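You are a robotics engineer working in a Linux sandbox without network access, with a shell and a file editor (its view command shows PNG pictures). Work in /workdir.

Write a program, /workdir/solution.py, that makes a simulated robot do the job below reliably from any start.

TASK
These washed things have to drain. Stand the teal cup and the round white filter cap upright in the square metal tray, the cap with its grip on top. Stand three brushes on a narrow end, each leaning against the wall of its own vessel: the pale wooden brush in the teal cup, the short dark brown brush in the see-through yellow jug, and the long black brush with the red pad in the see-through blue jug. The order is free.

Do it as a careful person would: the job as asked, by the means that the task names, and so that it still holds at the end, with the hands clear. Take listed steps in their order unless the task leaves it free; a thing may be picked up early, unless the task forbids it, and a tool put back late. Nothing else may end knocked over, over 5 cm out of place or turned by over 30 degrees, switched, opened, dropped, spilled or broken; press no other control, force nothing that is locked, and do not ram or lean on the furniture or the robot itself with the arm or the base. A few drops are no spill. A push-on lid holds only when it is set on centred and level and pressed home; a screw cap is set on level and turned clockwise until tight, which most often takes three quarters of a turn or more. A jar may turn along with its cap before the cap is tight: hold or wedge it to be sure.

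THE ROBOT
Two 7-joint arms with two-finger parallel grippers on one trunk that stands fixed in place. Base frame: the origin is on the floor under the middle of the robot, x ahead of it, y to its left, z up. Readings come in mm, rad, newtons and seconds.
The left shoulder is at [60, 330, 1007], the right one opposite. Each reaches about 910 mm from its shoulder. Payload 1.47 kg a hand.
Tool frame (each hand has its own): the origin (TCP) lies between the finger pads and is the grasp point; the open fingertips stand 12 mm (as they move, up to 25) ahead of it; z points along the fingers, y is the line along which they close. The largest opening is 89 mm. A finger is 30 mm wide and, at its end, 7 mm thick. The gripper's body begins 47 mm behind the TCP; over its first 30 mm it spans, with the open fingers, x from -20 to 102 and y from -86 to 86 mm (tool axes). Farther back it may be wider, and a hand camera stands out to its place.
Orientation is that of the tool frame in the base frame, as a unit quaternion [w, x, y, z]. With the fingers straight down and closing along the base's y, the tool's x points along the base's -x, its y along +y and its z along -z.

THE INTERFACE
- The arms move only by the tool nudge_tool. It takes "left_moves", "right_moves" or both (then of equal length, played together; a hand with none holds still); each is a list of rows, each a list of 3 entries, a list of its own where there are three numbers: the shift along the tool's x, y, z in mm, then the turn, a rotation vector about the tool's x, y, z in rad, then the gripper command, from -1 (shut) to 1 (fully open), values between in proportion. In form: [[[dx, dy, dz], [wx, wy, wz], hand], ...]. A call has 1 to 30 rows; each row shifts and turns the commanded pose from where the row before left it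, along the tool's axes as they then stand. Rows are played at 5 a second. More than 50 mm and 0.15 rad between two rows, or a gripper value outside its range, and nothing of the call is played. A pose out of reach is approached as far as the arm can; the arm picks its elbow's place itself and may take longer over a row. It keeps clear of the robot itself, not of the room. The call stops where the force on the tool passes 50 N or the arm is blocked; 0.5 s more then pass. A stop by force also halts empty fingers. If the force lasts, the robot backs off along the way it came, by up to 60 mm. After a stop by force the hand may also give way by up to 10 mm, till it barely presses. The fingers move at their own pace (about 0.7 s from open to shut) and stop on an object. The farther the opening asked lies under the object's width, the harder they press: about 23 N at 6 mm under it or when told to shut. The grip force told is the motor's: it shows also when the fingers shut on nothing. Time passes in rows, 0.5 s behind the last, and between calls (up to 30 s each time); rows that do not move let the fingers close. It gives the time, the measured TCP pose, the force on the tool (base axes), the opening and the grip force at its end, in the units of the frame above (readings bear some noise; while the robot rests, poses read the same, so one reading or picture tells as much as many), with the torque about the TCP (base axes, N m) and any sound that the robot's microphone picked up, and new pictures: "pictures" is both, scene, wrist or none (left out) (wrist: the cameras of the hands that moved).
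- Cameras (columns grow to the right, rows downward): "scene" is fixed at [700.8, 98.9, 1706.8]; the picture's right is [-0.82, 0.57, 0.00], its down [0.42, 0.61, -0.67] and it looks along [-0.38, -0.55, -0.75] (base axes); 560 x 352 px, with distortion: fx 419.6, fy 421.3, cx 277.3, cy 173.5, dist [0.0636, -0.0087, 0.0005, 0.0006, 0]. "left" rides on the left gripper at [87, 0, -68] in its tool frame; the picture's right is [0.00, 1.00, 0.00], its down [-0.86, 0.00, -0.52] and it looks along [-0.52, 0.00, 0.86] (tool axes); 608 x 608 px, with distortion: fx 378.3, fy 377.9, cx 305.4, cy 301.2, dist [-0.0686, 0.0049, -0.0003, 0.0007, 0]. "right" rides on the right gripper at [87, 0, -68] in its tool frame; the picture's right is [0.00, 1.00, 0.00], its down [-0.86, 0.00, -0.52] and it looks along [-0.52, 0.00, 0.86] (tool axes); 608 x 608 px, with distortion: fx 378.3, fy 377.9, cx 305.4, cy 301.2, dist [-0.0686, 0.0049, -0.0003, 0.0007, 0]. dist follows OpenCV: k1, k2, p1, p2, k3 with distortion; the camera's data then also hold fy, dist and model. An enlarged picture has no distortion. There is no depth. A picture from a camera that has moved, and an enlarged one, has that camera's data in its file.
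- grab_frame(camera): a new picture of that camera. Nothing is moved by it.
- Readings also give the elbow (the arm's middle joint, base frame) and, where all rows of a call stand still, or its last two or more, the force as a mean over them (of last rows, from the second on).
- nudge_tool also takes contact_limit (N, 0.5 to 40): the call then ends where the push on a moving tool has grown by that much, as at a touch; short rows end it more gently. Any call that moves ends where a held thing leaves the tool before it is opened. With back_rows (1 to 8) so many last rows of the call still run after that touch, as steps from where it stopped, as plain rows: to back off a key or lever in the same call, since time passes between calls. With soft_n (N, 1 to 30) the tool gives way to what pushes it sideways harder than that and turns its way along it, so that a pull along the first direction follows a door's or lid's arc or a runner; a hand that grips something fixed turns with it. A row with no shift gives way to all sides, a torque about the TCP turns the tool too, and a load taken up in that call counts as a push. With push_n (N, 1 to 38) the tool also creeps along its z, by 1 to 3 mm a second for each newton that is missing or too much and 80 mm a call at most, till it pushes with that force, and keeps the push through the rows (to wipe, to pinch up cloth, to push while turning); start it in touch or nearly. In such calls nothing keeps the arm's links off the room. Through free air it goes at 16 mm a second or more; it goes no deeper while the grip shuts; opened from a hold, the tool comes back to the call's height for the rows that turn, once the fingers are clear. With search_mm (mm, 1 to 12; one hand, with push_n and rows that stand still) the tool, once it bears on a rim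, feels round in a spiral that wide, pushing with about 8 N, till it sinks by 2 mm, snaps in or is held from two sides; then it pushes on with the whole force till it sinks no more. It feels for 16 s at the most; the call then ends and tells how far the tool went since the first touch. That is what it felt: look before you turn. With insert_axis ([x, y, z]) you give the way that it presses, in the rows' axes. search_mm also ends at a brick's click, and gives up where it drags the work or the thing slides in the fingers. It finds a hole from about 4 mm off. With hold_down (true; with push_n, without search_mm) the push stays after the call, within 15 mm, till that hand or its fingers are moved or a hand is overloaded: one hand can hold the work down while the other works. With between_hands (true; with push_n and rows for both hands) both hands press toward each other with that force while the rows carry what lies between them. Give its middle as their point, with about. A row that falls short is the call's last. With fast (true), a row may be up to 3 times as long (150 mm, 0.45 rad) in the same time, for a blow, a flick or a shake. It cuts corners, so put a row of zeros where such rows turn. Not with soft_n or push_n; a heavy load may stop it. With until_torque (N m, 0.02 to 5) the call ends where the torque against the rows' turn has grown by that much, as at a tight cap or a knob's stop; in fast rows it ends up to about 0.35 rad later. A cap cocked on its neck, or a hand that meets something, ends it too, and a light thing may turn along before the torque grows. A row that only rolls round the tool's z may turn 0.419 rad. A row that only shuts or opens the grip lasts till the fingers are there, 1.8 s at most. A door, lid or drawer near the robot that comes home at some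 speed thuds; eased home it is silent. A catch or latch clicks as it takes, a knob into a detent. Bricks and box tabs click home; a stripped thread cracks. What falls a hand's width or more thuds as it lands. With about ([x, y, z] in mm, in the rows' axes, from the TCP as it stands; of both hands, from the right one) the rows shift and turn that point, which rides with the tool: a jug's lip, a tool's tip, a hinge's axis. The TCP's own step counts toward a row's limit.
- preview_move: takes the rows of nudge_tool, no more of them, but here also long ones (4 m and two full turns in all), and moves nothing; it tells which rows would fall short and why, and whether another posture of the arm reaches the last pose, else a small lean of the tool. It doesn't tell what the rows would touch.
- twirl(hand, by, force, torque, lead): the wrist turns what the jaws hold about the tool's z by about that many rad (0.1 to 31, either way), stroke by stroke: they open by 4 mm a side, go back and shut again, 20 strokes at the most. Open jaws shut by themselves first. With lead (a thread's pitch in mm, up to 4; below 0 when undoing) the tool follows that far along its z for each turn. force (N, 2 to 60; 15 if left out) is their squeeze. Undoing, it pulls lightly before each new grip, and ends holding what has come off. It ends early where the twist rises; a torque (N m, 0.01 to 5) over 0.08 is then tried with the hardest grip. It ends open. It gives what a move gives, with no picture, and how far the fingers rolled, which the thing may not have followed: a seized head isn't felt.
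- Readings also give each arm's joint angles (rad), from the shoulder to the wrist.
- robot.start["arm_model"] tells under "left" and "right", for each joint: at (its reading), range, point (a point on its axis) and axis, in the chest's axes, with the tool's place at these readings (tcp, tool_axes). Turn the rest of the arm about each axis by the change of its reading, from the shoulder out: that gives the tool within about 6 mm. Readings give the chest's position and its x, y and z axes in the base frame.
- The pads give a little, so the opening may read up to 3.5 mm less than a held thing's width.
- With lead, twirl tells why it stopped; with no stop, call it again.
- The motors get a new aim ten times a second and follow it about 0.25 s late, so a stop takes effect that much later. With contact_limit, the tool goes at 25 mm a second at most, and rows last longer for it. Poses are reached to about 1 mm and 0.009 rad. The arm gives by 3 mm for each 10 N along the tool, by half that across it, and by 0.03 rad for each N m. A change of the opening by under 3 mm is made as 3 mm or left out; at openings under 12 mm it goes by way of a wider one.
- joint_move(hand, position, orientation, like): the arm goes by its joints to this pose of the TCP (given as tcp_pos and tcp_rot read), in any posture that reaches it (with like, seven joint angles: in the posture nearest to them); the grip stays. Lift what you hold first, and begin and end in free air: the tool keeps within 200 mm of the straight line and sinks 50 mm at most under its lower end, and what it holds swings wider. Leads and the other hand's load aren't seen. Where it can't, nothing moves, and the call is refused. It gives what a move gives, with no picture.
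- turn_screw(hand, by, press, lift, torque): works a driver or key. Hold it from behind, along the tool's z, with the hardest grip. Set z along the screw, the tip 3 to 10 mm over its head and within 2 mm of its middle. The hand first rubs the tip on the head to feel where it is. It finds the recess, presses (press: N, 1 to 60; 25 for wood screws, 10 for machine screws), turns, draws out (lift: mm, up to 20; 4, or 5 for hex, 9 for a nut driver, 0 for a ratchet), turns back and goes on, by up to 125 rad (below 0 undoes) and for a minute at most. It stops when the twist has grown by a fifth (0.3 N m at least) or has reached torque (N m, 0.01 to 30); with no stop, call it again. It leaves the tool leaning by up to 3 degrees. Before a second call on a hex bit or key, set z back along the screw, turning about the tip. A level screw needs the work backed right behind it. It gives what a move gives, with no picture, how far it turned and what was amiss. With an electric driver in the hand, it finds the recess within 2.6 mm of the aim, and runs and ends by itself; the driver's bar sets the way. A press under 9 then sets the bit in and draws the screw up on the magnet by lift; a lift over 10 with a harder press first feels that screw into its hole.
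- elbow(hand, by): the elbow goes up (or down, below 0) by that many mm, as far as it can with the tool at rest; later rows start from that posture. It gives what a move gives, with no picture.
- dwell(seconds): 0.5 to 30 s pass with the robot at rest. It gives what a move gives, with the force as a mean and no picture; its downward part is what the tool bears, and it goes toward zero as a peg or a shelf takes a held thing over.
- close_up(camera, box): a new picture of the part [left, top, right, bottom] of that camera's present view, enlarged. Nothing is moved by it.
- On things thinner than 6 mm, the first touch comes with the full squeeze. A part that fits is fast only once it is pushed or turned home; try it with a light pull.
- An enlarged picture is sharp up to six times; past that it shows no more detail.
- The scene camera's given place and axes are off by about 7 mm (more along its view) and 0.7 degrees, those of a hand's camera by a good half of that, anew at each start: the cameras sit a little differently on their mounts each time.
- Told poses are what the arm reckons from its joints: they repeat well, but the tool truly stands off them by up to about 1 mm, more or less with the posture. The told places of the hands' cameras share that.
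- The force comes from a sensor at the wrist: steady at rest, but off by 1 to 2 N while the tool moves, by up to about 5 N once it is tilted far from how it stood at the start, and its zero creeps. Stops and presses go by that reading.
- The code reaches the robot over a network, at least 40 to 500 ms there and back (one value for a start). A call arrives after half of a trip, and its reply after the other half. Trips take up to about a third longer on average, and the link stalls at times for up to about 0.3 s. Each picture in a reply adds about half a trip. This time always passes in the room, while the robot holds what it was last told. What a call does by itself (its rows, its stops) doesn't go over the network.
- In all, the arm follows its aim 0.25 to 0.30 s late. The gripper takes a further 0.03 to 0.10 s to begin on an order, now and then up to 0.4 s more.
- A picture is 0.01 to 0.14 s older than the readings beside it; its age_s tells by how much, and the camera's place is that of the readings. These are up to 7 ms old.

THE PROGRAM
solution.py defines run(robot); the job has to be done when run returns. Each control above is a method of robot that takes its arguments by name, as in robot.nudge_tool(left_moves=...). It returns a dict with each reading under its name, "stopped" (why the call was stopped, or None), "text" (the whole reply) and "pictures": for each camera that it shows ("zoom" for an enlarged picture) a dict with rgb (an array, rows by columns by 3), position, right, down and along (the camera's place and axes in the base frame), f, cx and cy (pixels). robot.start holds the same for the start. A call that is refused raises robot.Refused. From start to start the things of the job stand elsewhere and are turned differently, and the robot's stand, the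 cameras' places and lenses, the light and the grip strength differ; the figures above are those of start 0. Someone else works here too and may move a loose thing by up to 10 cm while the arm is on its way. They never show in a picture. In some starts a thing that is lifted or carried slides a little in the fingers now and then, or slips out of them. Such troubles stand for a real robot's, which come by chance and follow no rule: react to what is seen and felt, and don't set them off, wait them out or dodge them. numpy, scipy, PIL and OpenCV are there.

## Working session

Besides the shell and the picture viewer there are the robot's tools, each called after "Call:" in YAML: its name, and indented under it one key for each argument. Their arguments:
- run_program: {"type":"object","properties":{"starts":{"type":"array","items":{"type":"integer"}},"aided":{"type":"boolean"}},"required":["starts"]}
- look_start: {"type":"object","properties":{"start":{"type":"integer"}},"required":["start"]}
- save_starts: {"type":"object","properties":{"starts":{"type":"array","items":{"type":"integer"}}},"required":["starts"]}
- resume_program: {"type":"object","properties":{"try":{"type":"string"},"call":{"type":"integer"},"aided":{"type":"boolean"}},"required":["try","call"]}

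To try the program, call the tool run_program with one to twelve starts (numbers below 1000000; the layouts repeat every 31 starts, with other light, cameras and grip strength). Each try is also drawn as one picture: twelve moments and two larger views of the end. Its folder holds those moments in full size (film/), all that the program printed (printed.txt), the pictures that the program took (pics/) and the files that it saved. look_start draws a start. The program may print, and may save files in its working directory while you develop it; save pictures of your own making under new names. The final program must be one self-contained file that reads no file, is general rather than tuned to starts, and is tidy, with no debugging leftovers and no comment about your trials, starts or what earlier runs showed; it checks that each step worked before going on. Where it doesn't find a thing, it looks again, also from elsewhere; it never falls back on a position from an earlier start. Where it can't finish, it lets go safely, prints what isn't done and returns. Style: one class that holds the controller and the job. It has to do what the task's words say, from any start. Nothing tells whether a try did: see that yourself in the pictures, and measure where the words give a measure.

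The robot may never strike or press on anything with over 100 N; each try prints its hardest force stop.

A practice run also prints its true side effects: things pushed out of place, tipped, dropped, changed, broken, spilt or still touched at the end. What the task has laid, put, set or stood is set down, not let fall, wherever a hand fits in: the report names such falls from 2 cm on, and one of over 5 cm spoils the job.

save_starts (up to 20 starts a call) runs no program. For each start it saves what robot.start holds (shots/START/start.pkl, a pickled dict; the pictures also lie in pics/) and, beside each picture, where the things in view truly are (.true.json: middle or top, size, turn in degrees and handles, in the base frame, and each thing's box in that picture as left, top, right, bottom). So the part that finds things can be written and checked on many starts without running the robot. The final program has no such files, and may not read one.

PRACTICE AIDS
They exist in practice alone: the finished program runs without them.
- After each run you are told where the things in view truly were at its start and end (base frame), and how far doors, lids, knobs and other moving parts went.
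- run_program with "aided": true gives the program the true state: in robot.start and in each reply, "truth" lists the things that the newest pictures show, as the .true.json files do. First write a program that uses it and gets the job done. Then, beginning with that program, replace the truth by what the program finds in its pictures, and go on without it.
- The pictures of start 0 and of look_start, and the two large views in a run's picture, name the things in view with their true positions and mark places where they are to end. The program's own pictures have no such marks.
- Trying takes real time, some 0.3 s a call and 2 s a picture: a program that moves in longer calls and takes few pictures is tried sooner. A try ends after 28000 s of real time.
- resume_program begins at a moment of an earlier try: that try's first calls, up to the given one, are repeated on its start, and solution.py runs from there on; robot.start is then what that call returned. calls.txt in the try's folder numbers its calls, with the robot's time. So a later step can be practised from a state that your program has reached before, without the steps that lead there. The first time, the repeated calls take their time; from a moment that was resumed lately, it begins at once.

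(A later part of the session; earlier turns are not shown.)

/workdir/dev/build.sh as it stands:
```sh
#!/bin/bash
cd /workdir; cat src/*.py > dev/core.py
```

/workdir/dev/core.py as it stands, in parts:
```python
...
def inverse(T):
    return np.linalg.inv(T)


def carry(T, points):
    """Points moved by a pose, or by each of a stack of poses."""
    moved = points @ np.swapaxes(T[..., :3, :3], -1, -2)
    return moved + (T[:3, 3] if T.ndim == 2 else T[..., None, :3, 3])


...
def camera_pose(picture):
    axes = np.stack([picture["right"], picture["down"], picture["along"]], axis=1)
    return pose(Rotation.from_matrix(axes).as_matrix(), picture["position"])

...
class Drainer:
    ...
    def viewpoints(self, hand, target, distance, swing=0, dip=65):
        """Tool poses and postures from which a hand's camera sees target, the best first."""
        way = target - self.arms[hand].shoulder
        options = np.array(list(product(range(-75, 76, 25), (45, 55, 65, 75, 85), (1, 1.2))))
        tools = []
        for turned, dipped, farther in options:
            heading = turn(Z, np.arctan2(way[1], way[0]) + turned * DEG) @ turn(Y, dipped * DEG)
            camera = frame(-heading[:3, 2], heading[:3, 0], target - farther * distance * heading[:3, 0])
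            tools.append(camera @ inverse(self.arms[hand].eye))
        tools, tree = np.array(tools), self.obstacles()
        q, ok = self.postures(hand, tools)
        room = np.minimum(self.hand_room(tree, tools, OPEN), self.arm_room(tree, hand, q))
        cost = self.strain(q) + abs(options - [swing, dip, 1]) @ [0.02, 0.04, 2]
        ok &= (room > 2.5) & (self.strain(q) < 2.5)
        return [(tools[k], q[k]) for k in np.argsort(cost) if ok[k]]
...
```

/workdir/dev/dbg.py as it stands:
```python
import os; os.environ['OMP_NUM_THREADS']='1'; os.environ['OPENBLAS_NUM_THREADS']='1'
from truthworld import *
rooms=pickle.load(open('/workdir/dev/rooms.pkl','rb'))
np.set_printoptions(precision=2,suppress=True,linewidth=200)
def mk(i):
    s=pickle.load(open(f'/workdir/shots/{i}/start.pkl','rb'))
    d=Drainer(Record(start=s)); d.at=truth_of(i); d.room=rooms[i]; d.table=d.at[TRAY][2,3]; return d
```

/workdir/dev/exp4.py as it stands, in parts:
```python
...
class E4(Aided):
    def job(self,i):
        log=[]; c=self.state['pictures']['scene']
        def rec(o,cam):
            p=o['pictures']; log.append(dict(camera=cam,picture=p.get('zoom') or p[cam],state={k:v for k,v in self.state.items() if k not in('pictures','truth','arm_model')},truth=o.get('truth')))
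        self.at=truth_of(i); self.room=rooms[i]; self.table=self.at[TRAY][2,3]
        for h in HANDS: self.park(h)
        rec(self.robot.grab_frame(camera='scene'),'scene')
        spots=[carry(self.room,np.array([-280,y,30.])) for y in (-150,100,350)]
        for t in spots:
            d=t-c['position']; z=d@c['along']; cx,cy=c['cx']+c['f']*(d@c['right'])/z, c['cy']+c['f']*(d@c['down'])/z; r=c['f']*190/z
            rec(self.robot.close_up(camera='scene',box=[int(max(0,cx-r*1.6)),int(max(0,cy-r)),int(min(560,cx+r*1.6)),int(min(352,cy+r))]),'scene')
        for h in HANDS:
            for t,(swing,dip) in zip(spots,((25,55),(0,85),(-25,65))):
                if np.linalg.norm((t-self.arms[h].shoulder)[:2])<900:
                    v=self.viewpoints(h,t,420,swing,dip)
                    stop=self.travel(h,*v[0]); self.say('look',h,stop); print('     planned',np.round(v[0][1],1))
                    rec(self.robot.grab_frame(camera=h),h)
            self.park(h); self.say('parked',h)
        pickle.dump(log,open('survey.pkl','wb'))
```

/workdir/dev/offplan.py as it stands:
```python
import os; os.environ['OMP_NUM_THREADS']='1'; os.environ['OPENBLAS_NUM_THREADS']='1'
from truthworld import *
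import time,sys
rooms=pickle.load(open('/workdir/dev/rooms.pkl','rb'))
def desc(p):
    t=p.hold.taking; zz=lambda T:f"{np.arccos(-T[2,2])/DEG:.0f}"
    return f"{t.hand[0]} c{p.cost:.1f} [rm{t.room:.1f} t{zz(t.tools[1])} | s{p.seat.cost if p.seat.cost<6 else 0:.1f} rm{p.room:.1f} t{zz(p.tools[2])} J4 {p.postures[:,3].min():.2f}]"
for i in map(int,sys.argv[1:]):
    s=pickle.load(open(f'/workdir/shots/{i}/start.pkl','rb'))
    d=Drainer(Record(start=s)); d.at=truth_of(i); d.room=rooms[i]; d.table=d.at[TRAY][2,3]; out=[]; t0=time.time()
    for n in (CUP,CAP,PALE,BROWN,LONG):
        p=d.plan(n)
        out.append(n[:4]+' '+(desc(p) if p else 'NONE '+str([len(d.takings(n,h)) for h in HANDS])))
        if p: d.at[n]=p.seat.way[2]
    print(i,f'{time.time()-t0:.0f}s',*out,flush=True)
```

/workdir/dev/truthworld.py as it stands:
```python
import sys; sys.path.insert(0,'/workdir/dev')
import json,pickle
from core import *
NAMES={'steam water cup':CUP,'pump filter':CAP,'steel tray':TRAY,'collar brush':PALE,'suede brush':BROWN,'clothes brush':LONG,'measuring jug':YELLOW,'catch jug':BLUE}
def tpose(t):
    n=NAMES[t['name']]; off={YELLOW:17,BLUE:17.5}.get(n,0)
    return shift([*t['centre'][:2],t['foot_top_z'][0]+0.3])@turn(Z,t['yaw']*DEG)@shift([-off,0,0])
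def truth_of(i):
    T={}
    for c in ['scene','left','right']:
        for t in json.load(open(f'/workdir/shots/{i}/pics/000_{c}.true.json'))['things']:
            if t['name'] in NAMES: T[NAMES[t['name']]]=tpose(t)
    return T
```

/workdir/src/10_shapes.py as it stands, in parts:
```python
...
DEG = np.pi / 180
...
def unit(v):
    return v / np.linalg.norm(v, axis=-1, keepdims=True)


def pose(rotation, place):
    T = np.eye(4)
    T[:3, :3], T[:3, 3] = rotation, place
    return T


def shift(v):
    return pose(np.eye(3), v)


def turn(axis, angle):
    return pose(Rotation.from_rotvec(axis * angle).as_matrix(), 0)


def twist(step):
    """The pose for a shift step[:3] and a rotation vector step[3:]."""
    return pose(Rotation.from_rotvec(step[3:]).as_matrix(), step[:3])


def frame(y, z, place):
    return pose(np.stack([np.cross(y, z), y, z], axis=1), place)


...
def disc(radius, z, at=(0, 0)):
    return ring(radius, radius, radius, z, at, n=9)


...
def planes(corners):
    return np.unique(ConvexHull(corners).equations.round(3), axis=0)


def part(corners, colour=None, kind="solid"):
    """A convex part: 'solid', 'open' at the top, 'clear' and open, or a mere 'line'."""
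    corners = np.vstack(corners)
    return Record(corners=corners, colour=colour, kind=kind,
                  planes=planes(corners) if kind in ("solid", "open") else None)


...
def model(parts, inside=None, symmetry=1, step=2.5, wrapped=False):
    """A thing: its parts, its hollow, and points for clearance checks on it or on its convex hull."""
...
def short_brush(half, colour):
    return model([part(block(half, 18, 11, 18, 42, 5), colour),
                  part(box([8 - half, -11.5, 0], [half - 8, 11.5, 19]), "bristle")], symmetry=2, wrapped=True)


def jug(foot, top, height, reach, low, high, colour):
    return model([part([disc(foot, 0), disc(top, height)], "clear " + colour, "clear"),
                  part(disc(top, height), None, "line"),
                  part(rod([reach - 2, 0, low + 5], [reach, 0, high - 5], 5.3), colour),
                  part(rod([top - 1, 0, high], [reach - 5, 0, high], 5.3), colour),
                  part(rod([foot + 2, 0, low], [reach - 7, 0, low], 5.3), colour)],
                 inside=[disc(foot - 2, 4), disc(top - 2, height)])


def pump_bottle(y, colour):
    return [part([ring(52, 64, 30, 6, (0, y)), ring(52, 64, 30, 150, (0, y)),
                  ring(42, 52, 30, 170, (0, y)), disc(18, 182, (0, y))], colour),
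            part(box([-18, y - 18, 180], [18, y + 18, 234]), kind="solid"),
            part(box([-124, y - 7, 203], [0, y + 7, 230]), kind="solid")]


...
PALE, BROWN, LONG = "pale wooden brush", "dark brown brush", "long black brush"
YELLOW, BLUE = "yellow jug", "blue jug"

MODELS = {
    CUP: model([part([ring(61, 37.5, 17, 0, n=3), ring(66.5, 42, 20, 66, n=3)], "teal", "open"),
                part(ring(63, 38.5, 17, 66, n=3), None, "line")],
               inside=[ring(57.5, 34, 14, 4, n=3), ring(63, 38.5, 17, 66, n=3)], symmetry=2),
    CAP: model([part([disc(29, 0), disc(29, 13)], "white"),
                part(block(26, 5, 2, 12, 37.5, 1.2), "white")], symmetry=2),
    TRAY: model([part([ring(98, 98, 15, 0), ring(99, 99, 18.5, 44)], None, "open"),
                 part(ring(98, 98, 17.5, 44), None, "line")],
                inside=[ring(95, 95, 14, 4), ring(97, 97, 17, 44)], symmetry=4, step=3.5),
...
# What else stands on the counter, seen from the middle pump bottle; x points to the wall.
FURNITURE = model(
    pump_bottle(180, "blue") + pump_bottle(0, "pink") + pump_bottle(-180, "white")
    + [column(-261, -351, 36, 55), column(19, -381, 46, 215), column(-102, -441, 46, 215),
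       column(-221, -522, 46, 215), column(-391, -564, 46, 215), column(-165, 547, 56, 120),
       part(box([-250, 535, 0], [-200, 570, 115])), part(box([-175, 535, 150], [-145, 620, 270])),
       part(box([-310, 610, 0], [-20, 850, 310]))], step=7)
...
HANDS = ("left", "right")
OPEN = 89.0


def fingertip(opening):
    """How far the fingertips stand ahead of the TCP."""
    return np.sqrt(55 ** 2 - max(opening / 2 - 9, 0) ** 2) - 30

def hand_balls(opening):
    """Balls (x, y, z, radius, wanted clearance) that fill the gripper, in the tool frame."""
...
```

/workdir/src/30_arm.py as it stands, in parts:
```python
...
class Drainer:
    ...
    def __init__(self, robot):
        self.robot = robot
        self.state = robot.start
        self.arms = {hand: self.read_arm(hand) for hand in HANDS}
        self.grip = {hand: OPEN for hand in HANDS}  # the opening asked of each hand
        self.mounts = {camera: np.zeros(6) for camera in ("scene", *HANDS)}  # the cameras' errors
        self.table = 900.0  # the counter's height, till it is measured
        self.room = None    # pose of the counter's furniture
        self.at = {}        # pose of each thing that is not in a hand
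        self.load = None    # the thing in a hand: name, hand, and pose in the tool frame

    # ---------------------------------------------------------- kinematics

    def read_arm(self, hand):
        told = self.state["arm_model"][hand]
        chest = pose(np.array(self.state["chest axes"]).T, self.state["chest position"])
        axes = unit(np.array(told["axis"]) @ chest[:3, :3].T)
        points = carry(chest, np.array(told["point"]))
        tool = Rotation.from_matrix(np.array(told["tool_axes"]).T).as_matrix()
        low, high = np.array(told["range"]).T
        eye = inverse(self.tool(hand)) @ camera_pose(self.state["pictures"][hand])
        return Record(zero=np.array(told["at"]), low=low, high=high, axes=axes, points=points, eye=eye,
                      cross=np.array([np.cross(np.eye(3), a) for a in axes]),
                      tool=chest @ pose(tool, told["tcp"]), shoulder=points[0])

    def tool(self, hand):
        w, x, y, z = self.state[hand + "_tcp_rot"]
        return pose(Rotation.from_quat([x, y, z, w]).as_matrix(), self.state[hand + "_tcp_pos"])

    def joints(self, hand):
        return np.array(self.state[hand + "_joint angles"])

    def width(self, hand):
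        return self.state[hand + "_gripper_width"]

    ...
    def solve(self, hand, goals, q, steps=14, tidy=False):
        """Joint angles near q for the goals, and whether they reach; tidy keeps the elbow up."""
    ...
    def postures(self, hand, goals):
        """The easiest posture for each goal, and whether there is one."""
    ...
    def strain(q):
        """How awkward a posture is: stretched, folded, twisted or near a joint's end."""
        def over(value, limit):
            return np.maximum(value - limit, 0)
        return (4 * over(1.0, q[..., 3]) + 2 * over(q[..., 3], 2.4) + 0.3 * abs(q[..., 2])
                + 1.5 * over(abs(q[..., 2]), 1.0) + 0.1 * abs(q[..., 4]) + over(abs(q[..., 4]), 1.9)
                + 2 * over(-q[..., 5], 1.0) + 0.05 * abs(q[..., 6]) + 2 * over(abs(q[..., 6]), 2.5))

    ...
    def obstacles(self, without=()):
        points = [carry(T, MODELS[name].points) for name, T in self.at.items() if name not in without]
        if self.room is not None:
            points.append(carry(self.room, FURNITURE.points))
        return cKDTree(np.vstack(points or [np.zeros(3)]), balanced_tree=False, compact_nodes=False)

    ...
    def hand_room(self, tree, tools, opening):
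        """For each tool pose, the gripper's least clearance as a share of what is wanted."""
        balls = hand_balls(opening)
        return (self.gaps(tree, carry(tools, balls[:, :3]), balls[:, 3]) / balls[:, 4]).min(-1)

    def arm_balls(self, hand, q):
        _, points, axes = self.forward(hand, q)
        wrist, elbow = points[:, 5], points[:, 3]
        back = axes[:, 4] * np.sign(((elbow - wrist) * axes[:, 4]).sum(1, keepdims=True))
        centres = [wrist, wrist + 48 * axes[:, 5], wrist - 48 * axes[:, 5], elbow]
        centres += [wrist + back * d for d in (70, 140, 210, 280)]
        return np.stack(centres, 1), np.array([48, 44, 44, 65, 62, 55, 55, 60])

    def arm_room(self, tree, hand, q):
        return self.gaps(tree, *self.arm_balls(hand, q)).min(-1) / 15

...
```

View /workdir/viz/a.png

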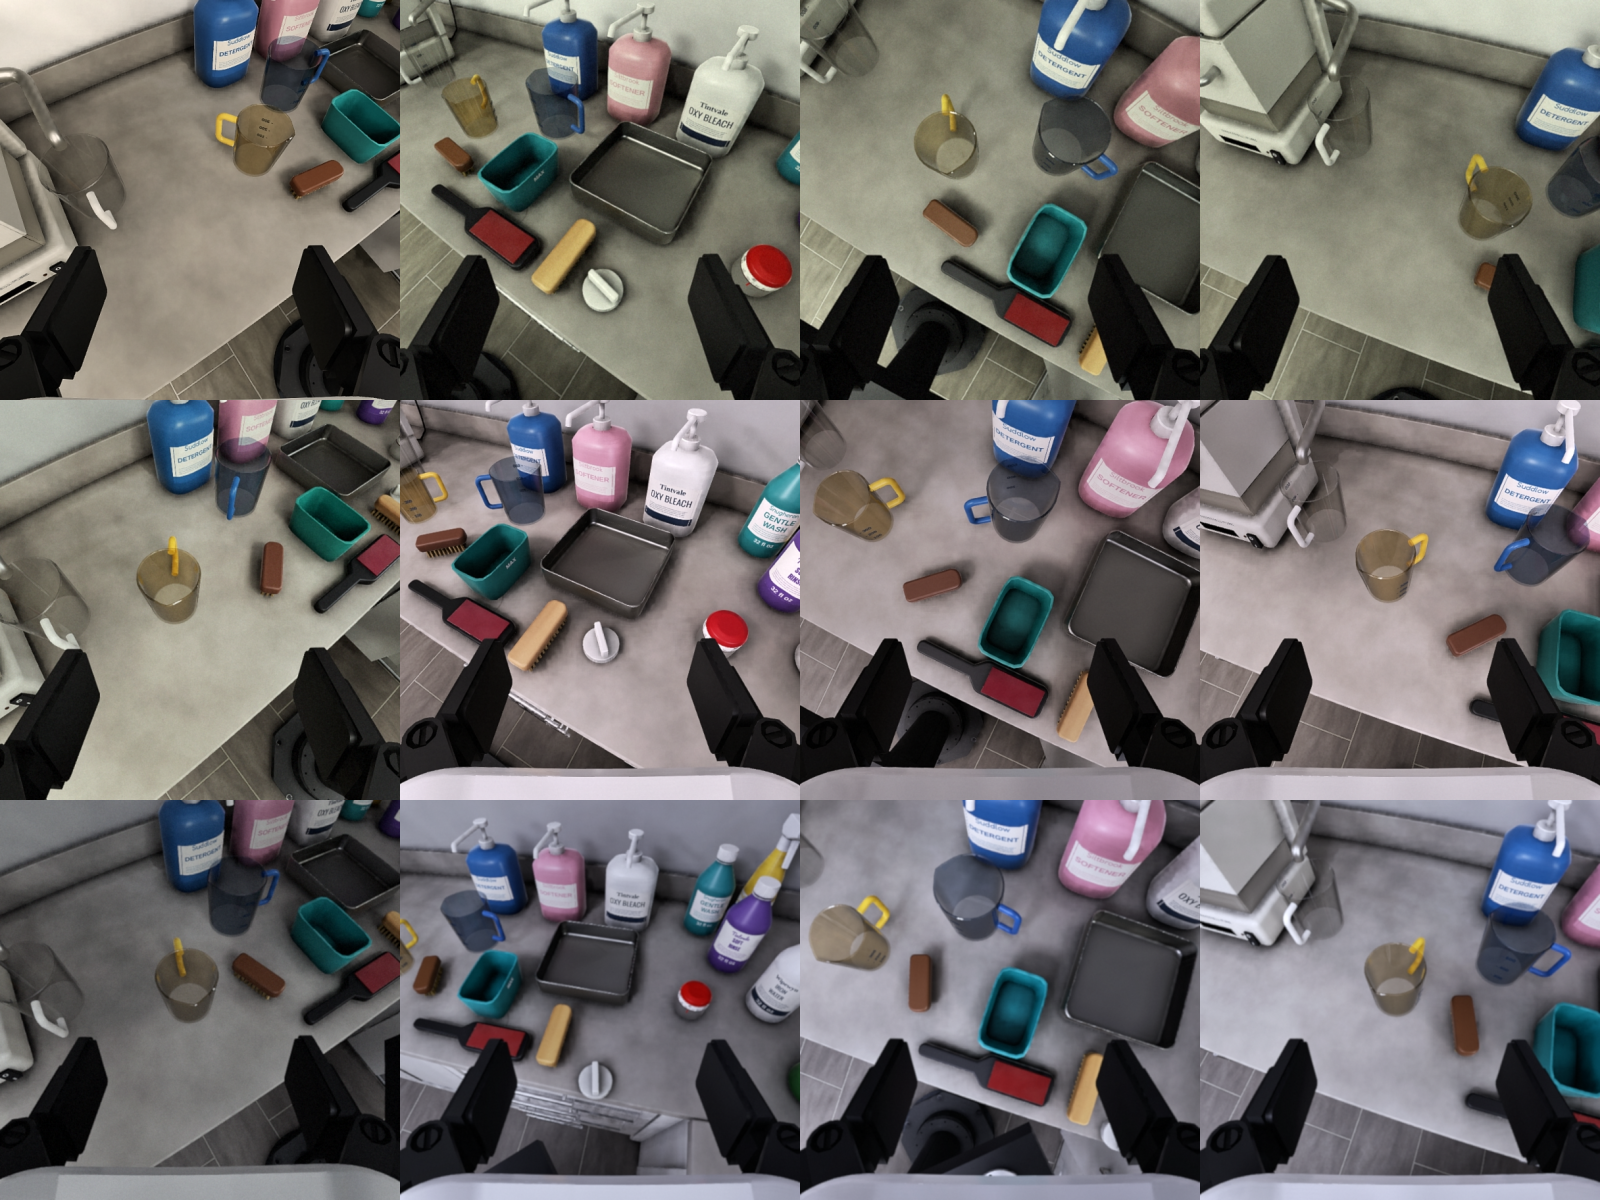

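```bash
cd /workdir/dev; cat > col.py <<'E'
from dbg import *
import glob
S={'teal':(CUP,[[0,0,40],[30,0,50],[-30,0,30]]),'tan':(PALE,[[0,0,40],[25,0,40],[-25,0,40]]),'brown':(BROWN,[[0,0,40],[20,0,40],[-20,0,40]]),'red':(LONG,[[-60,0,20],[-85,0,20],[-35,0,20]]),'black':(LONG,[[50,0,14],[90,0,14]]),
 'white':(CAP,[[0,0,20],[0,10,13]]),'cyellow':(YELLOW,[[0,0,30],[0,0,60],[0,15,60],[0,-15,60]]),'cblue':(BLUE,[[0,0,20],[0,15,40],[0,-15,40]]),'yellow':(YELLOW,[[76,0,55]]),'blue':(BLUE,[[83,0,60]]),'tray':(TRAY,[[0,0,0],[40,40,0],[-40,-40,0]]),
 'bblue':(None,[[0,180,160]]),'pink':(None,[[-25,30,160]]),'counter':(None,[[-400,350,0],[-100,350,0],[-440,-300,0]])}
D={k:[] for k in S}; im=np.full((700,700,3),255,'u1')
for f in sorted(glob.glob('/workdir/runs/011_*/survey.pkl')):
    i=int(f.split('start')[1].split('/')[0]); T=truth_of(i); T[None]=rooms[i]; row=[]
    for l in pickle.load(open(f,'rb')):
        if l['camera']=='scene': continue
        p=l['picture']; L=np.log(cv2.GaussianBlur(p['rgb'].astype('f4'),(0,0),1)+12); l_=L.mean(2); ab=np.dstack([L[...,0]-L[...,1],L[...,2]-L[...,1]])
        m=l_>np.median(l_)-.2; w=np.median(ab[m],0); g=np.median(l_); row.append((l['camera'][0],w.round(2),round(float(np.exp(g)-12))))
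        for k,(n,P) in S.items():
            Xc=carry(inverse(camera_pose(p))@T[n],np.array(P,float)); uv=(p['f']*Xc[:,:2]/Xc[:,2:]+[p['cx'],p['cy']]).astype(int)
            for u,v in uv:
                if 60<u<540 and 60<v<370:
                    c=ab[v-4:v+5,u-4:u+5].reshape(-1,2)-w if k in('yellow','blue') else ab[v,u][None]-w; j=np.linalg.norm(c,axis=1).argmax()
                    D[k].append([*c[j],l_[v,u]-g])
    print(i,*[f'{a}{b}{c}' for a,b,c in row])
for k,d in D.items():
    d=np.array(d); h=np.degrees(np.arctan2(d[:,1],d[:,0])); hm=np.degrees(np.arctan2(*np.median(d[:,1::-1],0))); h=(h-hm+180)%360-180+hm; s=np.hypot(d[:,0],d[:,1])
    print(k,len(d),'hue',np.percentile(h,[3,15,50,85,97]).round(),'sat',np.percentile(s,[3,15,50,85,97]).round(2),'l',np.percentile(d[:,2],[3,15,50,85,97]).round(2))
E
python col.py
```

```text
0 l[ 0.07 -0.06]117 r[ 0.06 -0.05]128 r[ 0.07 -0.08]128 r[ 0.06 -0.08]145
1 l[ 0.05 -0.09]79 l[ 0.06 -0.1 ]85 l[ 0.06 -0.1 ]110 r[ 0.   -0.12]97 r[ 0.   -0.12]98 r[ 0.   -0.12]113
10 l[ 0.01 -0.  ]84 r[0.   0.08]103 r[0.01 0.07]111 r[0.01 0.06]128
12 l[ 0.12 -0.13]71 l[ 0.12 -0.13]85 l[ 0.11 -0.13]100 r[ 0.02 -0.12]96 r[ 0.02 -0.12]95
15 l[-0.01 -0.07]88 l[-0.01 -0.07]84 l[-0.02 -0.07]120
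18 l[0.08 0.08]87 l[0.08 0.08]88 l[0.08 0.07]117 r[0.07 0.02]99
22 l[ 0.02 -0.08]106 l[ 0.02 -0.09]104 l[ 0.02 -0.09]116 r[0.07 0.01]125 r[0.07 0.  ]109 r[ 0.07 -0.  ]133
24 l[ 0.05 -0.05]102 l[ 0.05 -0.05]117 r[0.08 0.01]108 r[ 0.08 -0.01]107 r[ 0.08 -0.01]136
27 l[ 0.1  -0.07]83 l[ 0.1  -0.07]85 l[ 0.09 -0.08]112 r[ 0.02 -0.09]87 r[ 0.02 -0.09]84 r[ 0.02 -0.1 ]107
5 l[0.01 0.04]116 l[0.01 0.03]133 l[0.01 0.03]153 r[0.06 0.05]119 r[0.07 0.05]111
teal 99 hue [164. 171. 176. 179. 182.] sat [0.28 0.55 0.86 1.25 1.48] l [-2.01 -1.87 -1.15 -0.49 -0.35]
tan 29 hue [-74. -68. -65. -60. -56.] sat [0.15 0.28 0.31 0.43 0.5 ] l [-0.03  0.22  0.3   0.47  0.56]
brown 84 hue [-52. -42. -33. -25. -19.] sat [0.33 0.36 0.47 0.53 0.59] l [-0.77 -0.67 -0.5  -0.32 -0.15]
red 32 hue [-13. -11.   7.  13.  19.] sat [0.78 0.84 0.93 1.07 1.2 ] l [-0.63 -0.56 -0.48 -0.41 -0.36]
black 18 hue [ 46.  71. 113. 130. 136.] sat [0.02 0.04 0.07 0.1  0.12] l [-1.31 -1.23 -1.08 -0.86 -0.18]
white 6 hue [151. 156. 171. 210. 290.] sat [0.01 0.01 0.02 0.04 0.05] l [-0.51 -0.03  0.48  0.64  0.65]
cyellow 107 hue [-82. -78. -69. -61. -46.] sat [0.08 0.09 0.14 0.25 0.34] l [-0.39 -0.21  0.03  0.16  0.26]
cblue 124 hue [100. 108. 124. 139. 147.] sat [0.03 0.05 0.16 0.25 0.3 ] l [-0.84 -0.71 -0.42  0.02  0.09]
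yellow 32 hue [-86. -84. -80. -77. -72.] sat [0.66 0.76 0.9  1.15 1.19] l [-0.46 -0.16  0.03  0.22  0.3 ]
blue 40 hue [114. 129. 135. 140. 145.] sat [0.5  0.7  0.8  0.87 0.96] l [-1.06 -0.6  -0.31 -0.08  0.26]
tray 98 hue [-271. -187. -114.  -37.   18.] sat [0.01 0.02 0.03 0.05 0.07] l [-0.8  -0.56 -0.37 -0.24 -0.13]
bblue 2 hue [124. 124. 125. 125. 125.] sat [0.13 0.15 0.2  0.25 0.26] l [0.01 0.03 0.08 0.13 0.14]
pink 8 hue [ 28.  33.  72. 118. 156.] sat [0.02 0.04 0.06 0.22 0.27] l [0.28 0.31 0.54 0.63 0.66]
counter 41 hue [-202. -128.  -87.  -31.    9.] sat [0.   0.01 0.01 0.02 0.15] l [-0.22 -0.02  0.2   0.38  0.48]
```

```bash
cd /workdir; cat > src/20_pictures.py <<'E'


# ---------------------------------------------------------------- pictures

# Hue and its spread in degrees, then the ranges of saturation and of lightness against the counter's.
COLOURS = {
    "teal": (176, 18, 0.3, 9, -9, 9), "red": (5, 24, 0.6, 9, -9, 9), "pink": (15, 30, 0.14, 0.6, -0.5, 9),
    "tan": (-63, 16, 0.2, 0.7, -0.4, 9), "brown": (-35, 18, 0.25, 0.75, -9, 0),
    "yellow": (-80, 12, 0.5, 9, -9, 9), "clear yellow": (-69, 18, 0.09, 0.5, -9, 0.3),
    "blue": (132, 18, 0.45, 9, -9, 9), "clear blue": (120, 30, 0.07, 0.5, -9, 0.1),
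    "white": (0, 360, -1, 0.12, -0.15, 9), "black": (0, 360, -1, 0.25, -9, -0.75),
}


def camera_pose(picture):
    axes = np.stack([picture["right"], picture["down"], picture["along"]], axis=1)
    return pose(Rotation.from_matrix(axes).as_matrix(), picture["position"])


def chroma(rgb):
    """Red and blue against green, and lightness, all as logarithms."""
    light = np.log(cv2.GaussianBlur(rgb.astype("f4"), (0, 0), 1) + 12)
    return light[..., ::2] - light[..., 1:2], light.mean(2)


def colour_cast(picture):
    tint, light = chroma(picture["rgb"])
    return np.median(tint[(light > np.median(light) - 0.2) & (picture["rgb"].max(2) < 250)], axis=0)


def make_view(picture, camera, cast):
    """A picture without distortion and colour cast, with its edges."""
    rgb, f, centre = picture["rgb"], picture["f"], np.array([picture["cx"], picture["cy"]])
    free = np.ones(rgb.shape[:2], "u1")
    if "dist" in picture:
        lens, ideal = (np.array([[f, 0, centre[0]], [0, fy, centre[1]], [0, 0, 1]]) for fy in (picture["fy"], f))
        rgb, free = (cv2.undistort(image, lens, np.array(picture["dist"]), None, ideal) for image in (rgb, free))
    free = cv2.erode(free, np.ones((11, 11)), borderValue=0)
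    smooth = np.log(cv2.GaussianBlur(rgb.astype("f4"), (0, 0), 0.8) + 20)
    dx, dy = (cv2.Scharr(smooth, -1, *order, scale=1 / 16) for order in ((1, 0), (0, 1)))
    tint, light = chroma(rgb)
    tint -= cast
    return Record(camera=camera, told=camera_pose(picture), f=f, centre=centre, free=free, colours={},
                  edges=np.dstack([(dx * dx).sum(2), (dx * dy).sum(2), (dy * dy).sum(2)]),
                  hue=np.arctan2(tint[..., 1], tint[..., 0]) / DEG, saturation=np.linalg.norm(tint, axis=2),
                  light=light - np.percentile(light, 60))


def colour_map(view, colour):
    """How well each pixel fits a colour, from 0 to 1."""
    if colour not in view.colours:
        hue, spread, dull, vivid, dark, bright = COLOURS[colour]
        margins = ((spread - abs((view.hue - hue + 180) % 360 - 180)) / 12,
                   (view.saturation - dull) / (0.5 * abs(dull)), (vivid - view.saturation) / (0.5 * vivid),
                   (view.light - dark) / 0.4, (bright - view.light) / 0.4)
        view.colours[colour] = np.clip(0.7 + np.minimum.reduce(margins), 0, 1).astype("f4")
    return view.colours[colour]


def project(view, points):
    """Pixels of points that are given in the camera's frame."""
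    return view.f * points[..., :2] / np.maximum(points[..., 2:], 1) + view.centre


def sample(image, pixels):
    return cv2.remap(image, pixels.astype("f4"), None, cv2.INTER_LINEAR)


def evidence(view, colour, pixels, normals, scale):
    """How much the pixels look like the edge of a thing of that colour, and the edge's strength."""
    xx, xy, yy = np.moveaxis(sample(view.edges, pixels), -1, 0)
    nx, ny = np.moveaxis(normals.astype("f4"), -1, 0)
    across = np.maximum(xx * nx * nx + 2 * xy * nx * ny + yy * ny * ny, 0)
    likeness = across ** 2 / (xx + yy + 0.06 ** 2) / (xx + yy + 1e-9)
    if colour in COLOURS:
        inner, outer = (sample(colour_map(view, colour), pixels + side * (2 + scale) * normals) for side in (-1, 1))
        likeness *= (0.1 + 0.9 * inner) * (1 - 0.6 * outer)
    return likeness, np.sqrt(across)


def outline(thing, T, step):
    """Points along the outlines of a thing that T poses in a camera's frame, their normals and parts."""
    found = [(np.zeros((0, 3)), np.zeros((0, 2)), np.zeros(0, int))]
    for index, piece in enumerate(thing.parts):
        corners = carry(T, piece.corners)
        if piece.colour is None or corners[:, 2].min() < 15:
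            continue
        flat = corners[:, :2] / corners[:, 2:] * corners[:, 2].mean()
        start = cv2.convexHull(flat.astype("f4"), returnPoints=False)[:, 0]
        end = np.roll(start, -1)
        sides = flat[end] - flat[start]
        lengths = np.linalg.norm(sides, axis=1) + 1e-9
        ends = np.cumsum(lengths)
        along = np.arange(step / 2, ends[-1], step)
        k = np.searchsorted(ends, along)
        share = ((ends[k] - along) / lengths[k])[:, None]
        found.append((corners[start[k]] * share + corners[end[k]] * (1 - share),
                      sides[k, ::-1] * [1, -1] / lengths[k, None], np.full(len(k), index)))
    return [np.concatenate(column) for column in zip(*found)]


def hidden(thing, T, points):
    """Which of the points in a camera's frame lie behind a thing that T poses in it."""
    middle, rays = carry(T, thing.middle), unit(points)
    near = np.flatnonzero(np.linalg.norm(np.cross(rays, middle), axis=1) < thing.radius)
    behind, back = np.zeros(len(points), bool), inverse(T)
    points = carry(back, points[near])
    for piece in thing.parts:
        if piece.planes is None or not len(near):
            continue
        height = points @ piece.planes[:, :3].T + piece.planes[:, 3] + 0.7
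        rate = (back[:3, 3] - points) @ piece.planes[:, :3].T
        crossing = -height / np.where(abs(rate) < 1e-9, 1e-9, rate)
        enter, exits = np.where(rate < 0, crossing, -9).max(1), np.where(rate >= 0, crossing, 9)
        through = (enter < exits.min(1)) & (exits.min(1) > 0) & (enter < 1)
        if piece.kind == "open":
            through &= (enter > 0) | (piece.planes[exits.argmin(1), 2] < 0.99)
        behind[near] |= through
    return behind


def edge_offsets(view, thing, points, normals, parts, reach):
    """For outline points, the offset in pixels to the likeliest edge within reach mm, and its likeness."""
    scale = view.f / points[:, 2].mean()
    span = int(max(3, reach * scale))
    offsets = np.arange(-span - 1, span + 2)
    pixels = project(view, points)[:, None] + offsets[:, None] * normals[:, None]
    likeness, strength = np.zeros((2, len(points), len(offsets)))
    for index in np.unique(parts):
        own = parts == index
        likeness[own], strength[own] = evidence(view, thing.parts[index].colour, pixels[own], normals[own, None], scale)
    before, at, after = strength[:, :-2], strength[:, 1:-1], strength[:, 2:]
    likeness = likeness[:, 1:-1] * (at >= before) * (at >= after)
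    best = np.arange(len(points)), (likeness * at ** 0.25 * np.exp(-0.5 * (offsets[1:-1] / span) ** 2)).argmax(1)
    finer = 0.5 * (after - before)[best] / np.maximum((2 * at - before - after)[best], 1e-6)
    return offsets[1:-1][best[1]] + np.clip(finer, -1, 1), likeness[best], scale
E
python - <<'E'
s=open('/workdir/src/10_shapes.py').read()
s=s.replace('''def part(corners, colour=None, kind="solid"):
    """A convex part: 'solid', 'open' at the top, 'clear' and open, or a mere 'line'."""''','''def part(corners, colour=None, kind="solid"):
    """A convex part: 'solid', 'open' at the top, 'clear' and open, or a mere 'line'.

    Its outline is looked for in the pictures unless colour is None.
    """''')
s=s.replace(', 19]), "bristle")]',', 19]))]')
s=s.replace('part(disc(top, height), None, "line")','part(disc(top, height), "any", "line")')
s=s.replace('66, n=3), None, "line")','66, n=3), "any", "line")').replace('44)], None, "open")','44)], "any", "open")').replace('17.5, 44), None, "line")','17.5, 44), "any", "line")')
s=s.replace(', kind="solid"),\n',"),\n").replace(', kind="solid")]',")]").replace('pump_bottle(-180, "white")','pump_bottle(-180, None)')
open('/workdir/src/10_shapes.py','w').write(s)
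E
cat > src/40_see.py <<'E'

    # ------------------------------------------------------------- looking

    def view(self, picture, camera):
        """A picture made ready for matching, with the robot's arms masked out."""
        view = make_view(picture, camera, self.casts[camera])
        for hand in HANDS:
            balls, (centres, radii) = hand_balls(self.width(hand)), self.arm_balls(hand, self.joints(hand))
            centres = carry(inverse(self.eye(view)), np.vstack([carry(self.tool(hand), balls[:, :3]), centres[0]]))
            for centre, radius in zip(centres, np.r_[balls[:, 3], radii] + 2):
                if centre[2] > max(1.2 * radius, 0.55 * np.linalg.norm(centre)):
                    size = view.f * radius * np.linalg.norm(centre) / centre[2] ** 2
                    cv2.circle(view.free, project(view, centre).round().astype(int), int(size) + 2, 0, -1)
        return view

    def eye(self, view):
        return view.told @ twist(self.mounts[view.camera])

    def snap(self, camera):
        return self.view(self.robot.grab_frame(camera=camera)["pictures"][camera], camera)

    def zoom(self, target, radius):
        """The scene camera's enlarged views (one or none) of a ball round target."""
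        scene = self.scene
        middle = carry(inverse(self.eye(scene)), target)
        size, half = np.array(scene.free.shape[::-1]), scene.f * radius / middle[2] * np.array([1.6, 1])
        low, high = (np.clip(project(scene, middle) + side * half, 0, size).astype(int) for side in (-1, 1))
        if min(high - low) < 30:
            return []
        reply = self.robot.close_up(camera="scene", box=[*low.tolist(), *high.tolist()])
        return [self.view(reply["pictures"]["zoom"], "scene")]

    def viewpoints(self, hand, target, distance, swing=0, dip=65):
        """Tool poses and postures from which a hand's camera sees target, the best first."""
        way = target - self.arms[hand].shoulder
        options = np.array(list(product(range(-75, 76, 25), (45, 55, 65, 75, 85), (1, 1.2))))
        tools = []
        for turned, dipped, farther in options:
            heading = turn(Z, np.arctan2(way[1], way[0]) + turned * DEG) @ turn(Y, dipped * DEG)
            camera = frame(-heading[:3, 2], heading[:3, 0], target - farther * distance * heading[:3, 0])
            tools.append(camera @ inverse(self.arms[hand].eye))
        tools, tree = np.array(tools), self.obstacles()
        q, ok = self.postures(hand, tools)
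        room = np.minimum(self.hand_room(tree, tools, OPEN), self.arm_room(tree, hand, q))
        cost = 1.5 * self.strain(q) + abs(options - [swing, dip, 1]) @ [0.02, 0.04, 2]
        ok &= (room > 2.5) & (self.strain(q) < 2.5)
        return [(tools[k], q[k]) for k in np.argsort(cost) if ok[k]]

    # ------------------------------------------------------------ matching

    def visible(self, view, eye, name, poses):
        """The outline of a thing, less what the robot and the things at these poses hide."""
        back = inverse(eye)
        points, normals, parts = outline(MODELS[name], back @ poses[name], 6 if name == ROOM else 3)
        keep = sample(view.free, project(view, points)[None])[0] > 0 if len(points) else np.zeros(0, bool)
        for other, T in poses.items():
            if keep.any():
                keep[keep] = ~hidden(MODELS[other], back @ T, points[keep])
        return points[keep], normals[keep], parts[keep]

    def match(self, views, name, T):
        """How well a thing at T fits the views, from 0 to 1; little seen counts as a poor fit."""
        total, count = 0, 25
        for view in views:
            seen = self.visible(view, self.eye(view), name, {**self.at, name: T})
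            if len(seen[0]) > 5:
                offsets, likeness, scale = edge_offsets(view, MODELS[name], *seen, 3)
                total += (likeness * np.exp(-0.5 * (offsets / (1 + scale)) ** 2)).sum()
                count += len(offsets)
        return total / count

    def search(self, views, name, poses, shifts, slack, count=4):
        """The best few distinct poses among all the poses moved by all the shifts."""
        thing = MODELS[name]
        total, seen = np.zeros((2, len(poses), len(shifts)))
        angles = np.arange(16) * np.pi / 8
        for view in views:
            back = inverse(self.eye(view))
            moves, maps = (shifts @ back[:3, :3].T).astype("f4"), {}
            scale = view.f / max(np.median(carry(back @ poses, thing.middle[None])[..., 2]), 80)
            stride = int(np.clip(1.3 * scale + 0.5, 1, 3))
            grid = np.dstack(np.meshgrid(*(np.arange(0, n, stride, dtype="f4") for n in view.free.shape[::-1])))
            free, size = view.free[::stride, ::stride], 2 * int(slack * scale / stride) + 1
            kernel = cv2.getStructuringElement(cv2.MORPH_RECT, (size, size))
            for colour in {piece.colour for piece in thing.parts} - {None}:
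                layers = np.array([cv2.dilate(evidence(view, colour, grid, np.float32([np.cos(a), np.sin(a)]), scale)[0],
                                              kernel) for a in angles])
                maps[colour] = (layers - 0.5 * np.median(layers, axis=0)) * free
            colours = list(maps)
            layer = np.array([16 * colours.index(p.colour) if p.colour else 0 for p in thing.parts])
            maps = np.concatenate([maps[colour] for colour in colours])
            for k, T in enumerate(poses):
                points, normals, parts = outline(thing, back @ T, 1.2 * slack + 2)
                pixels = (project(view, points.astype("f4") + moves[:, None]) / stride + 0.5).astype(int)
                u, v = np.clip(pixels[..., 0], 0, free.shape[1] - 1), np.clip(pixels[..., 1], 0, free.shape[0] - 1)
                facing = np.round(np.arctan2(normals[:, 1], normals[:, 0]) * 8 / np.pi).astype(int) % 16
                total[k] += maps[layer[parts] + facing, v, u].sum(1) / max(len(points), 1)
                seen[k] += free[v, u].sum(1) / max(len(points), 1)
        score, found = total / (seen + 0.6), []
        for k, s in zip(*np.unravel_index(np.argsort(-score, axis=None)[:400], score.shape)):
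            T = shift(shifts[s]) @ poses[k]
            if len(found) < count and all(self.differ(name, T, other) > 2.5 * slack for other in found):
                found.append(T)
        return found

    @staticmethod
    def differ(name, A, B):
        """How far the farthest point of a thing moves between two poses, its symmetry aside."""
        thing = MODELS[name]
        turned = np.array([B @ turn(Z, 2 * np.pi * k / thing.symmetry) for k in range(thing.symmetry)])
        return np.linalg.norm(carry(turned, thing.corners) - carry(A, thing.corners), axis=2).max(1).min()

    def fit(self, views, guesses, reaches, calibrate=False):
        """Poses that fit the views best. A guess is a pose, a pivot pose, and how far it may be off about that."""
        cameras, names = list(self.mounts), list(guesses)
        mounts = np.array([self.mounts[camera] for camera in cameras])
        spread = np.concatenate([*(MOUNT_ERROR[c] * (1 if calibrate else 0.1) for c in cameras),
                                 [10 if calibrate else 0.01], *(guesses[name][2] for name in names)])
        expected, x = np.zeros((2, len(spread)))
        if calibrate:
            expected[:18] = -mounts.ravel()

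        def posed():
            return {name: shift(x[18] * Z) @ pivot @ twist(step) @ inverse(pivot) @ T
                    for (name, (T, pivot, _)), step in zip(guesses.items(), x[19:].reshape(-1, 6))}

        for reach in reaches:
            poses, rows = {**self.at, **posed()}, []
            for view, (n, name) in product(views, enumerate(names)):
                c, pivot = cameras.index(view.camera), guesses[name][1]
                eye = view.told @ twist(mounts[c] + x[6 * c:6 * c + 6])
                points, normals, parts = self.visible(view, eye, name, poses)
                if len(points) < 6:
                    continue
                offsets, likeness, scale = edge_offsets(view, MODELS[name], points, normals, parts, reach)
                pull = view.f / points[:, 2:] * np.c_[normals, -(normals * points[:, :2]).sum(1) / points[:, 2]]
                to_pivot, own = inverse(pivot) @ eye, slice(19 + 6 * n, 25 + 6 * n)
                turned = pull @ to_pivot[:3, :3].T
                J = np.zeros((len(points), len(x)))
                J[:, 6 * c:6 * c + 6] = np.c_[-pull, np.cross(pull, points)]
                J[:, 18] = pull @ eye[2, :3]
                J[:, own] = np.c_[turned, np.cross(carry(to_pivot, points) - x[own][:3], turned)]
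                noise = (0.6 + 0.35 * scale) * (3 if name == ROOM else 1)
                rows.append(np.c_[J / noise, offsets / noise, likeness, np.full(len(J), max(reach * scale / noise, 3))])
            if not rows:
                break
            rows, step = np.vstack(rows), np.zeros(len(x))
            J, (offsets, likeness, width) = rows[:, :-3], rows[:, -3:].T
            for share in (1, 0.6, 0.4):
                weights = 0.2 * likeness / (1 + ((offsets - J @ step) / (share * width)) ** 2) ** 2
                step = np.linalg.solve(J.T @ (J * weights[:, None]) + np.diag(spread ** -2.0),
                                       J.T @ (weights * offsets) + (expected - x) / spread ** 2)
            x += step
        if calibrate:
            self.mounts = dict(zip(cameras, mounts + x[:18].reshape(3, 6)))
            self.table += x[18]
        return posed()

    def standing(self, name, T):
        """The guess for a thing that can only slide and turn on its foot."""
        return T, shift(carry(T, MODELS[name].middle)), np.array([15, 15, 0.01, 1e-4, 1e-4, 0.25])

    def find(self, views, name, middle, extent, slack=8, count=4, headings=None):
        """The best pose of a thing on the counter within extent of the pose middle, and its match."""
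        thing, tile = MODELS[name], 12 * slack + 100
        tiles = np.ceil(2 * np.array(extent) / tile)
        half = extent / tiles
        centres = [[(2 * i + 1) * half[0] - extent[0], (2 * j + 1) * half[1] - extent[1], 0]
                   for i, j in np.ndindex(*tiles.astype(int))]
        if headings is None:
            turns = 2 * np.pi / thing.symmetry
            headings = np.linspace(0, turns, int(turns * thing.radius / (2 * slack)) + 1, endpoint=False)
        poses = np.array([middle @ shift(centre) @ turn(Z, heading) for centre in centres for heading in headings])
        shifts = np.array(list(product(*(np.arange(0.75 * slack - h, h, 1.5 * slack) for h in half), [0])))
        fits = [self.fit(views, {name: self.standing(name, T)}, (1.5 * slack, slack, 0.6 * slack, 3))[name]
                for T in self.search(views, name, poses, shifts @ middle[:3, :3].T, slack, count)]
        return max(((self.match(views, name, T), T) for T in fits), key=lambda pair: pair[0])
E
python - <<'E'
s=open('/workdir/src/10_shapes.py').read()
s=s.replace('YELLOW, BLUE = "yellow jug", "blue jug"','YELLOW, BLUE, ROOM = "yellow jug", "blue jug", "row of pump bottles"')
s=s.replace('FURNITURE = model(','MODELS[ROOM] = model(')
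s=s.replace('OPEN = 89.0\n','''OPEN = 89.0

# How far a camera's told place (mm) and axes (rad) may be off.
MOUNT_ERROR = {"scene": np.array([7, 7, 12, 0.012, 0.012, 0.012]),
               **{hand: np.array([4, 4, 6, 0.007, 0.007, 0.007]) for hand in HANDS}}
''')
open('/workdir/src/10_shapes.py','w').write(s)
s=open('/workdir/src/30_arm.py').read()
s=s.replace('''        self.room = None    # pose of the counter's furniture
        self.at = {}        # pose of each thing that is not in a hand
''','''        self.at = {}        # pose of the room and of each thing that is not in a hand
''').replace('''        if self.room is not None:
            points.append(carry(self.room, FURNITURE.points))
''','').replace('self.room is not None','ROOM in self.at').replace('self.room','self.at[ROOM]')
s=s.replace('''or [np.zeros(3)])''','''or [np.zeros(3)])''')
s=s.replace('''        self.load = None    # the thing in a hand: name, hand, and pose in the tool frame
''','''        self.load = None    # the thing in a hand: name, hand, and pose in the tool frame
        self.casts = {camera: colour_cast(self.state["pictures"][camera]) for camera in self.mounts}
        self.scene = self.view(self.state["pictures"]["scene"], "scene")
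''')
open('/workdir/src/30_arm.py','w').write(s)
E
sed -i 's/d.room=rooms\[i\]/d.at[ROOM]=rooms[i]/' dev/dbg.py dev/offplan.py; sed -i 's/self.room=rooms\[i\]/self.at[ROOM]=rooms[i]/' dev/exp*.py
bash dev/build.sh; cd dev; cat > troom.py <<'E'
from dbg import *
import time
for i in map(int,sys.argv[1:]):
    d=mk(i); d.at={}; d.table=900; t0=time.time()
    m,T=d.find([d.scene],ROOM,shift([750,0,900]),(450,950),slack=22,headings=np.arange(-80,81,10)*DEG)
    E=inverse(rooms[i])@T; print(i,round(m,2),E[:2,3].round(),round(np.arctan2(E[1,0],E[0,0])/DEG,1),f'{time.time()-t0:.1f}s',end=' | ')
E
python troom.py $(seq 0 39)
```

```text
0 0.35 [ 0. -3.] 0.3 0.5s | 1 0.28 [ -4. -39.] -1.0 0.5s | 2 0.26 [-1. -6.] 2.7 0.5s | 3 0.29 [-4. -1.] -0.8 0.5s | 4 0.26 [1. 4.] -0.8 0.5s | 5 0.29 [-1. -1.] 2.9 0.5s | 6 0.32 [-2. -3.] 1.1 0.4s | 7 0.33 [ -2. -63.] 0.3 0.5s | 8 0.34 [-5.  0.] 0.2 0.5s | 9 0.32 [ 1. -5.] 0.2 0.5s | 10 0.35 [-3. -0.] -0.3 0.5s | 11 0.21 [-0. -3.] 2.4 0.5s | 12 0.25 [  0. -11.] -0.9 0.5s | 13 0.3 [ -3. -38.] 0.7 0.4s | 14 0.27 [45.  6.] 13.6 0.5s | 15 0.31 [ 2. -1.] -0.2 0.4s | 16 0.27 [-1.  5.] 3.2 0.5s | 17 0.16 [ -2. -10.] -1.2 0.5s | 18 0.23 [10. -9.] 10.6 0.5s | 19 0.35 [1. 2.] -0.3 0.4s | 20 0.31 [ -2. -12.] -1.0 0.5s | 21 0.33 [-4.  0.] 0.9 0.5s | 22 0.33 [ 1. -3.] 0.3 0.5s | 23 0.28 [ -7. -99.] 1.2 0.4s | 24 0.27 [-5.  4.] -0.6 0.5s | 25 0.31 [-7.  9.] 0.6 0.5s | 26 0.21 [4. 1.] 2.3 0.5s | 27 0.34 [ 0. -5.] -0.6 0.4s | 28 0.28 [ 11. -14.] 0.9 0.5s | 29 0.22 [ 5. -1.] 1.8 0.5s | 30 0.33 [ 0. -6.] -0.5 0.5s | 31 0.33 [ 0. -6.] -0.1 0.4s | 32 0.27 [-9.  3.] -2.8 0.4s | 33 0.26 [-4.  4.] -1.2 0.4s | 34 0.35 [-5.  2.] -0.9 0.4s | 35 0.3 [ 4. -4.] 1.1 0.4s | 36 0.26 [-1. -0.] 0.2 0.4s | 37 0.3 [0. 1.] 1.3 0.4s | 38 0.28 [ -2. -29.] -1.1 0.4s | 39 0.24 [-3.  4.]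 1.4 0.4s | 
```

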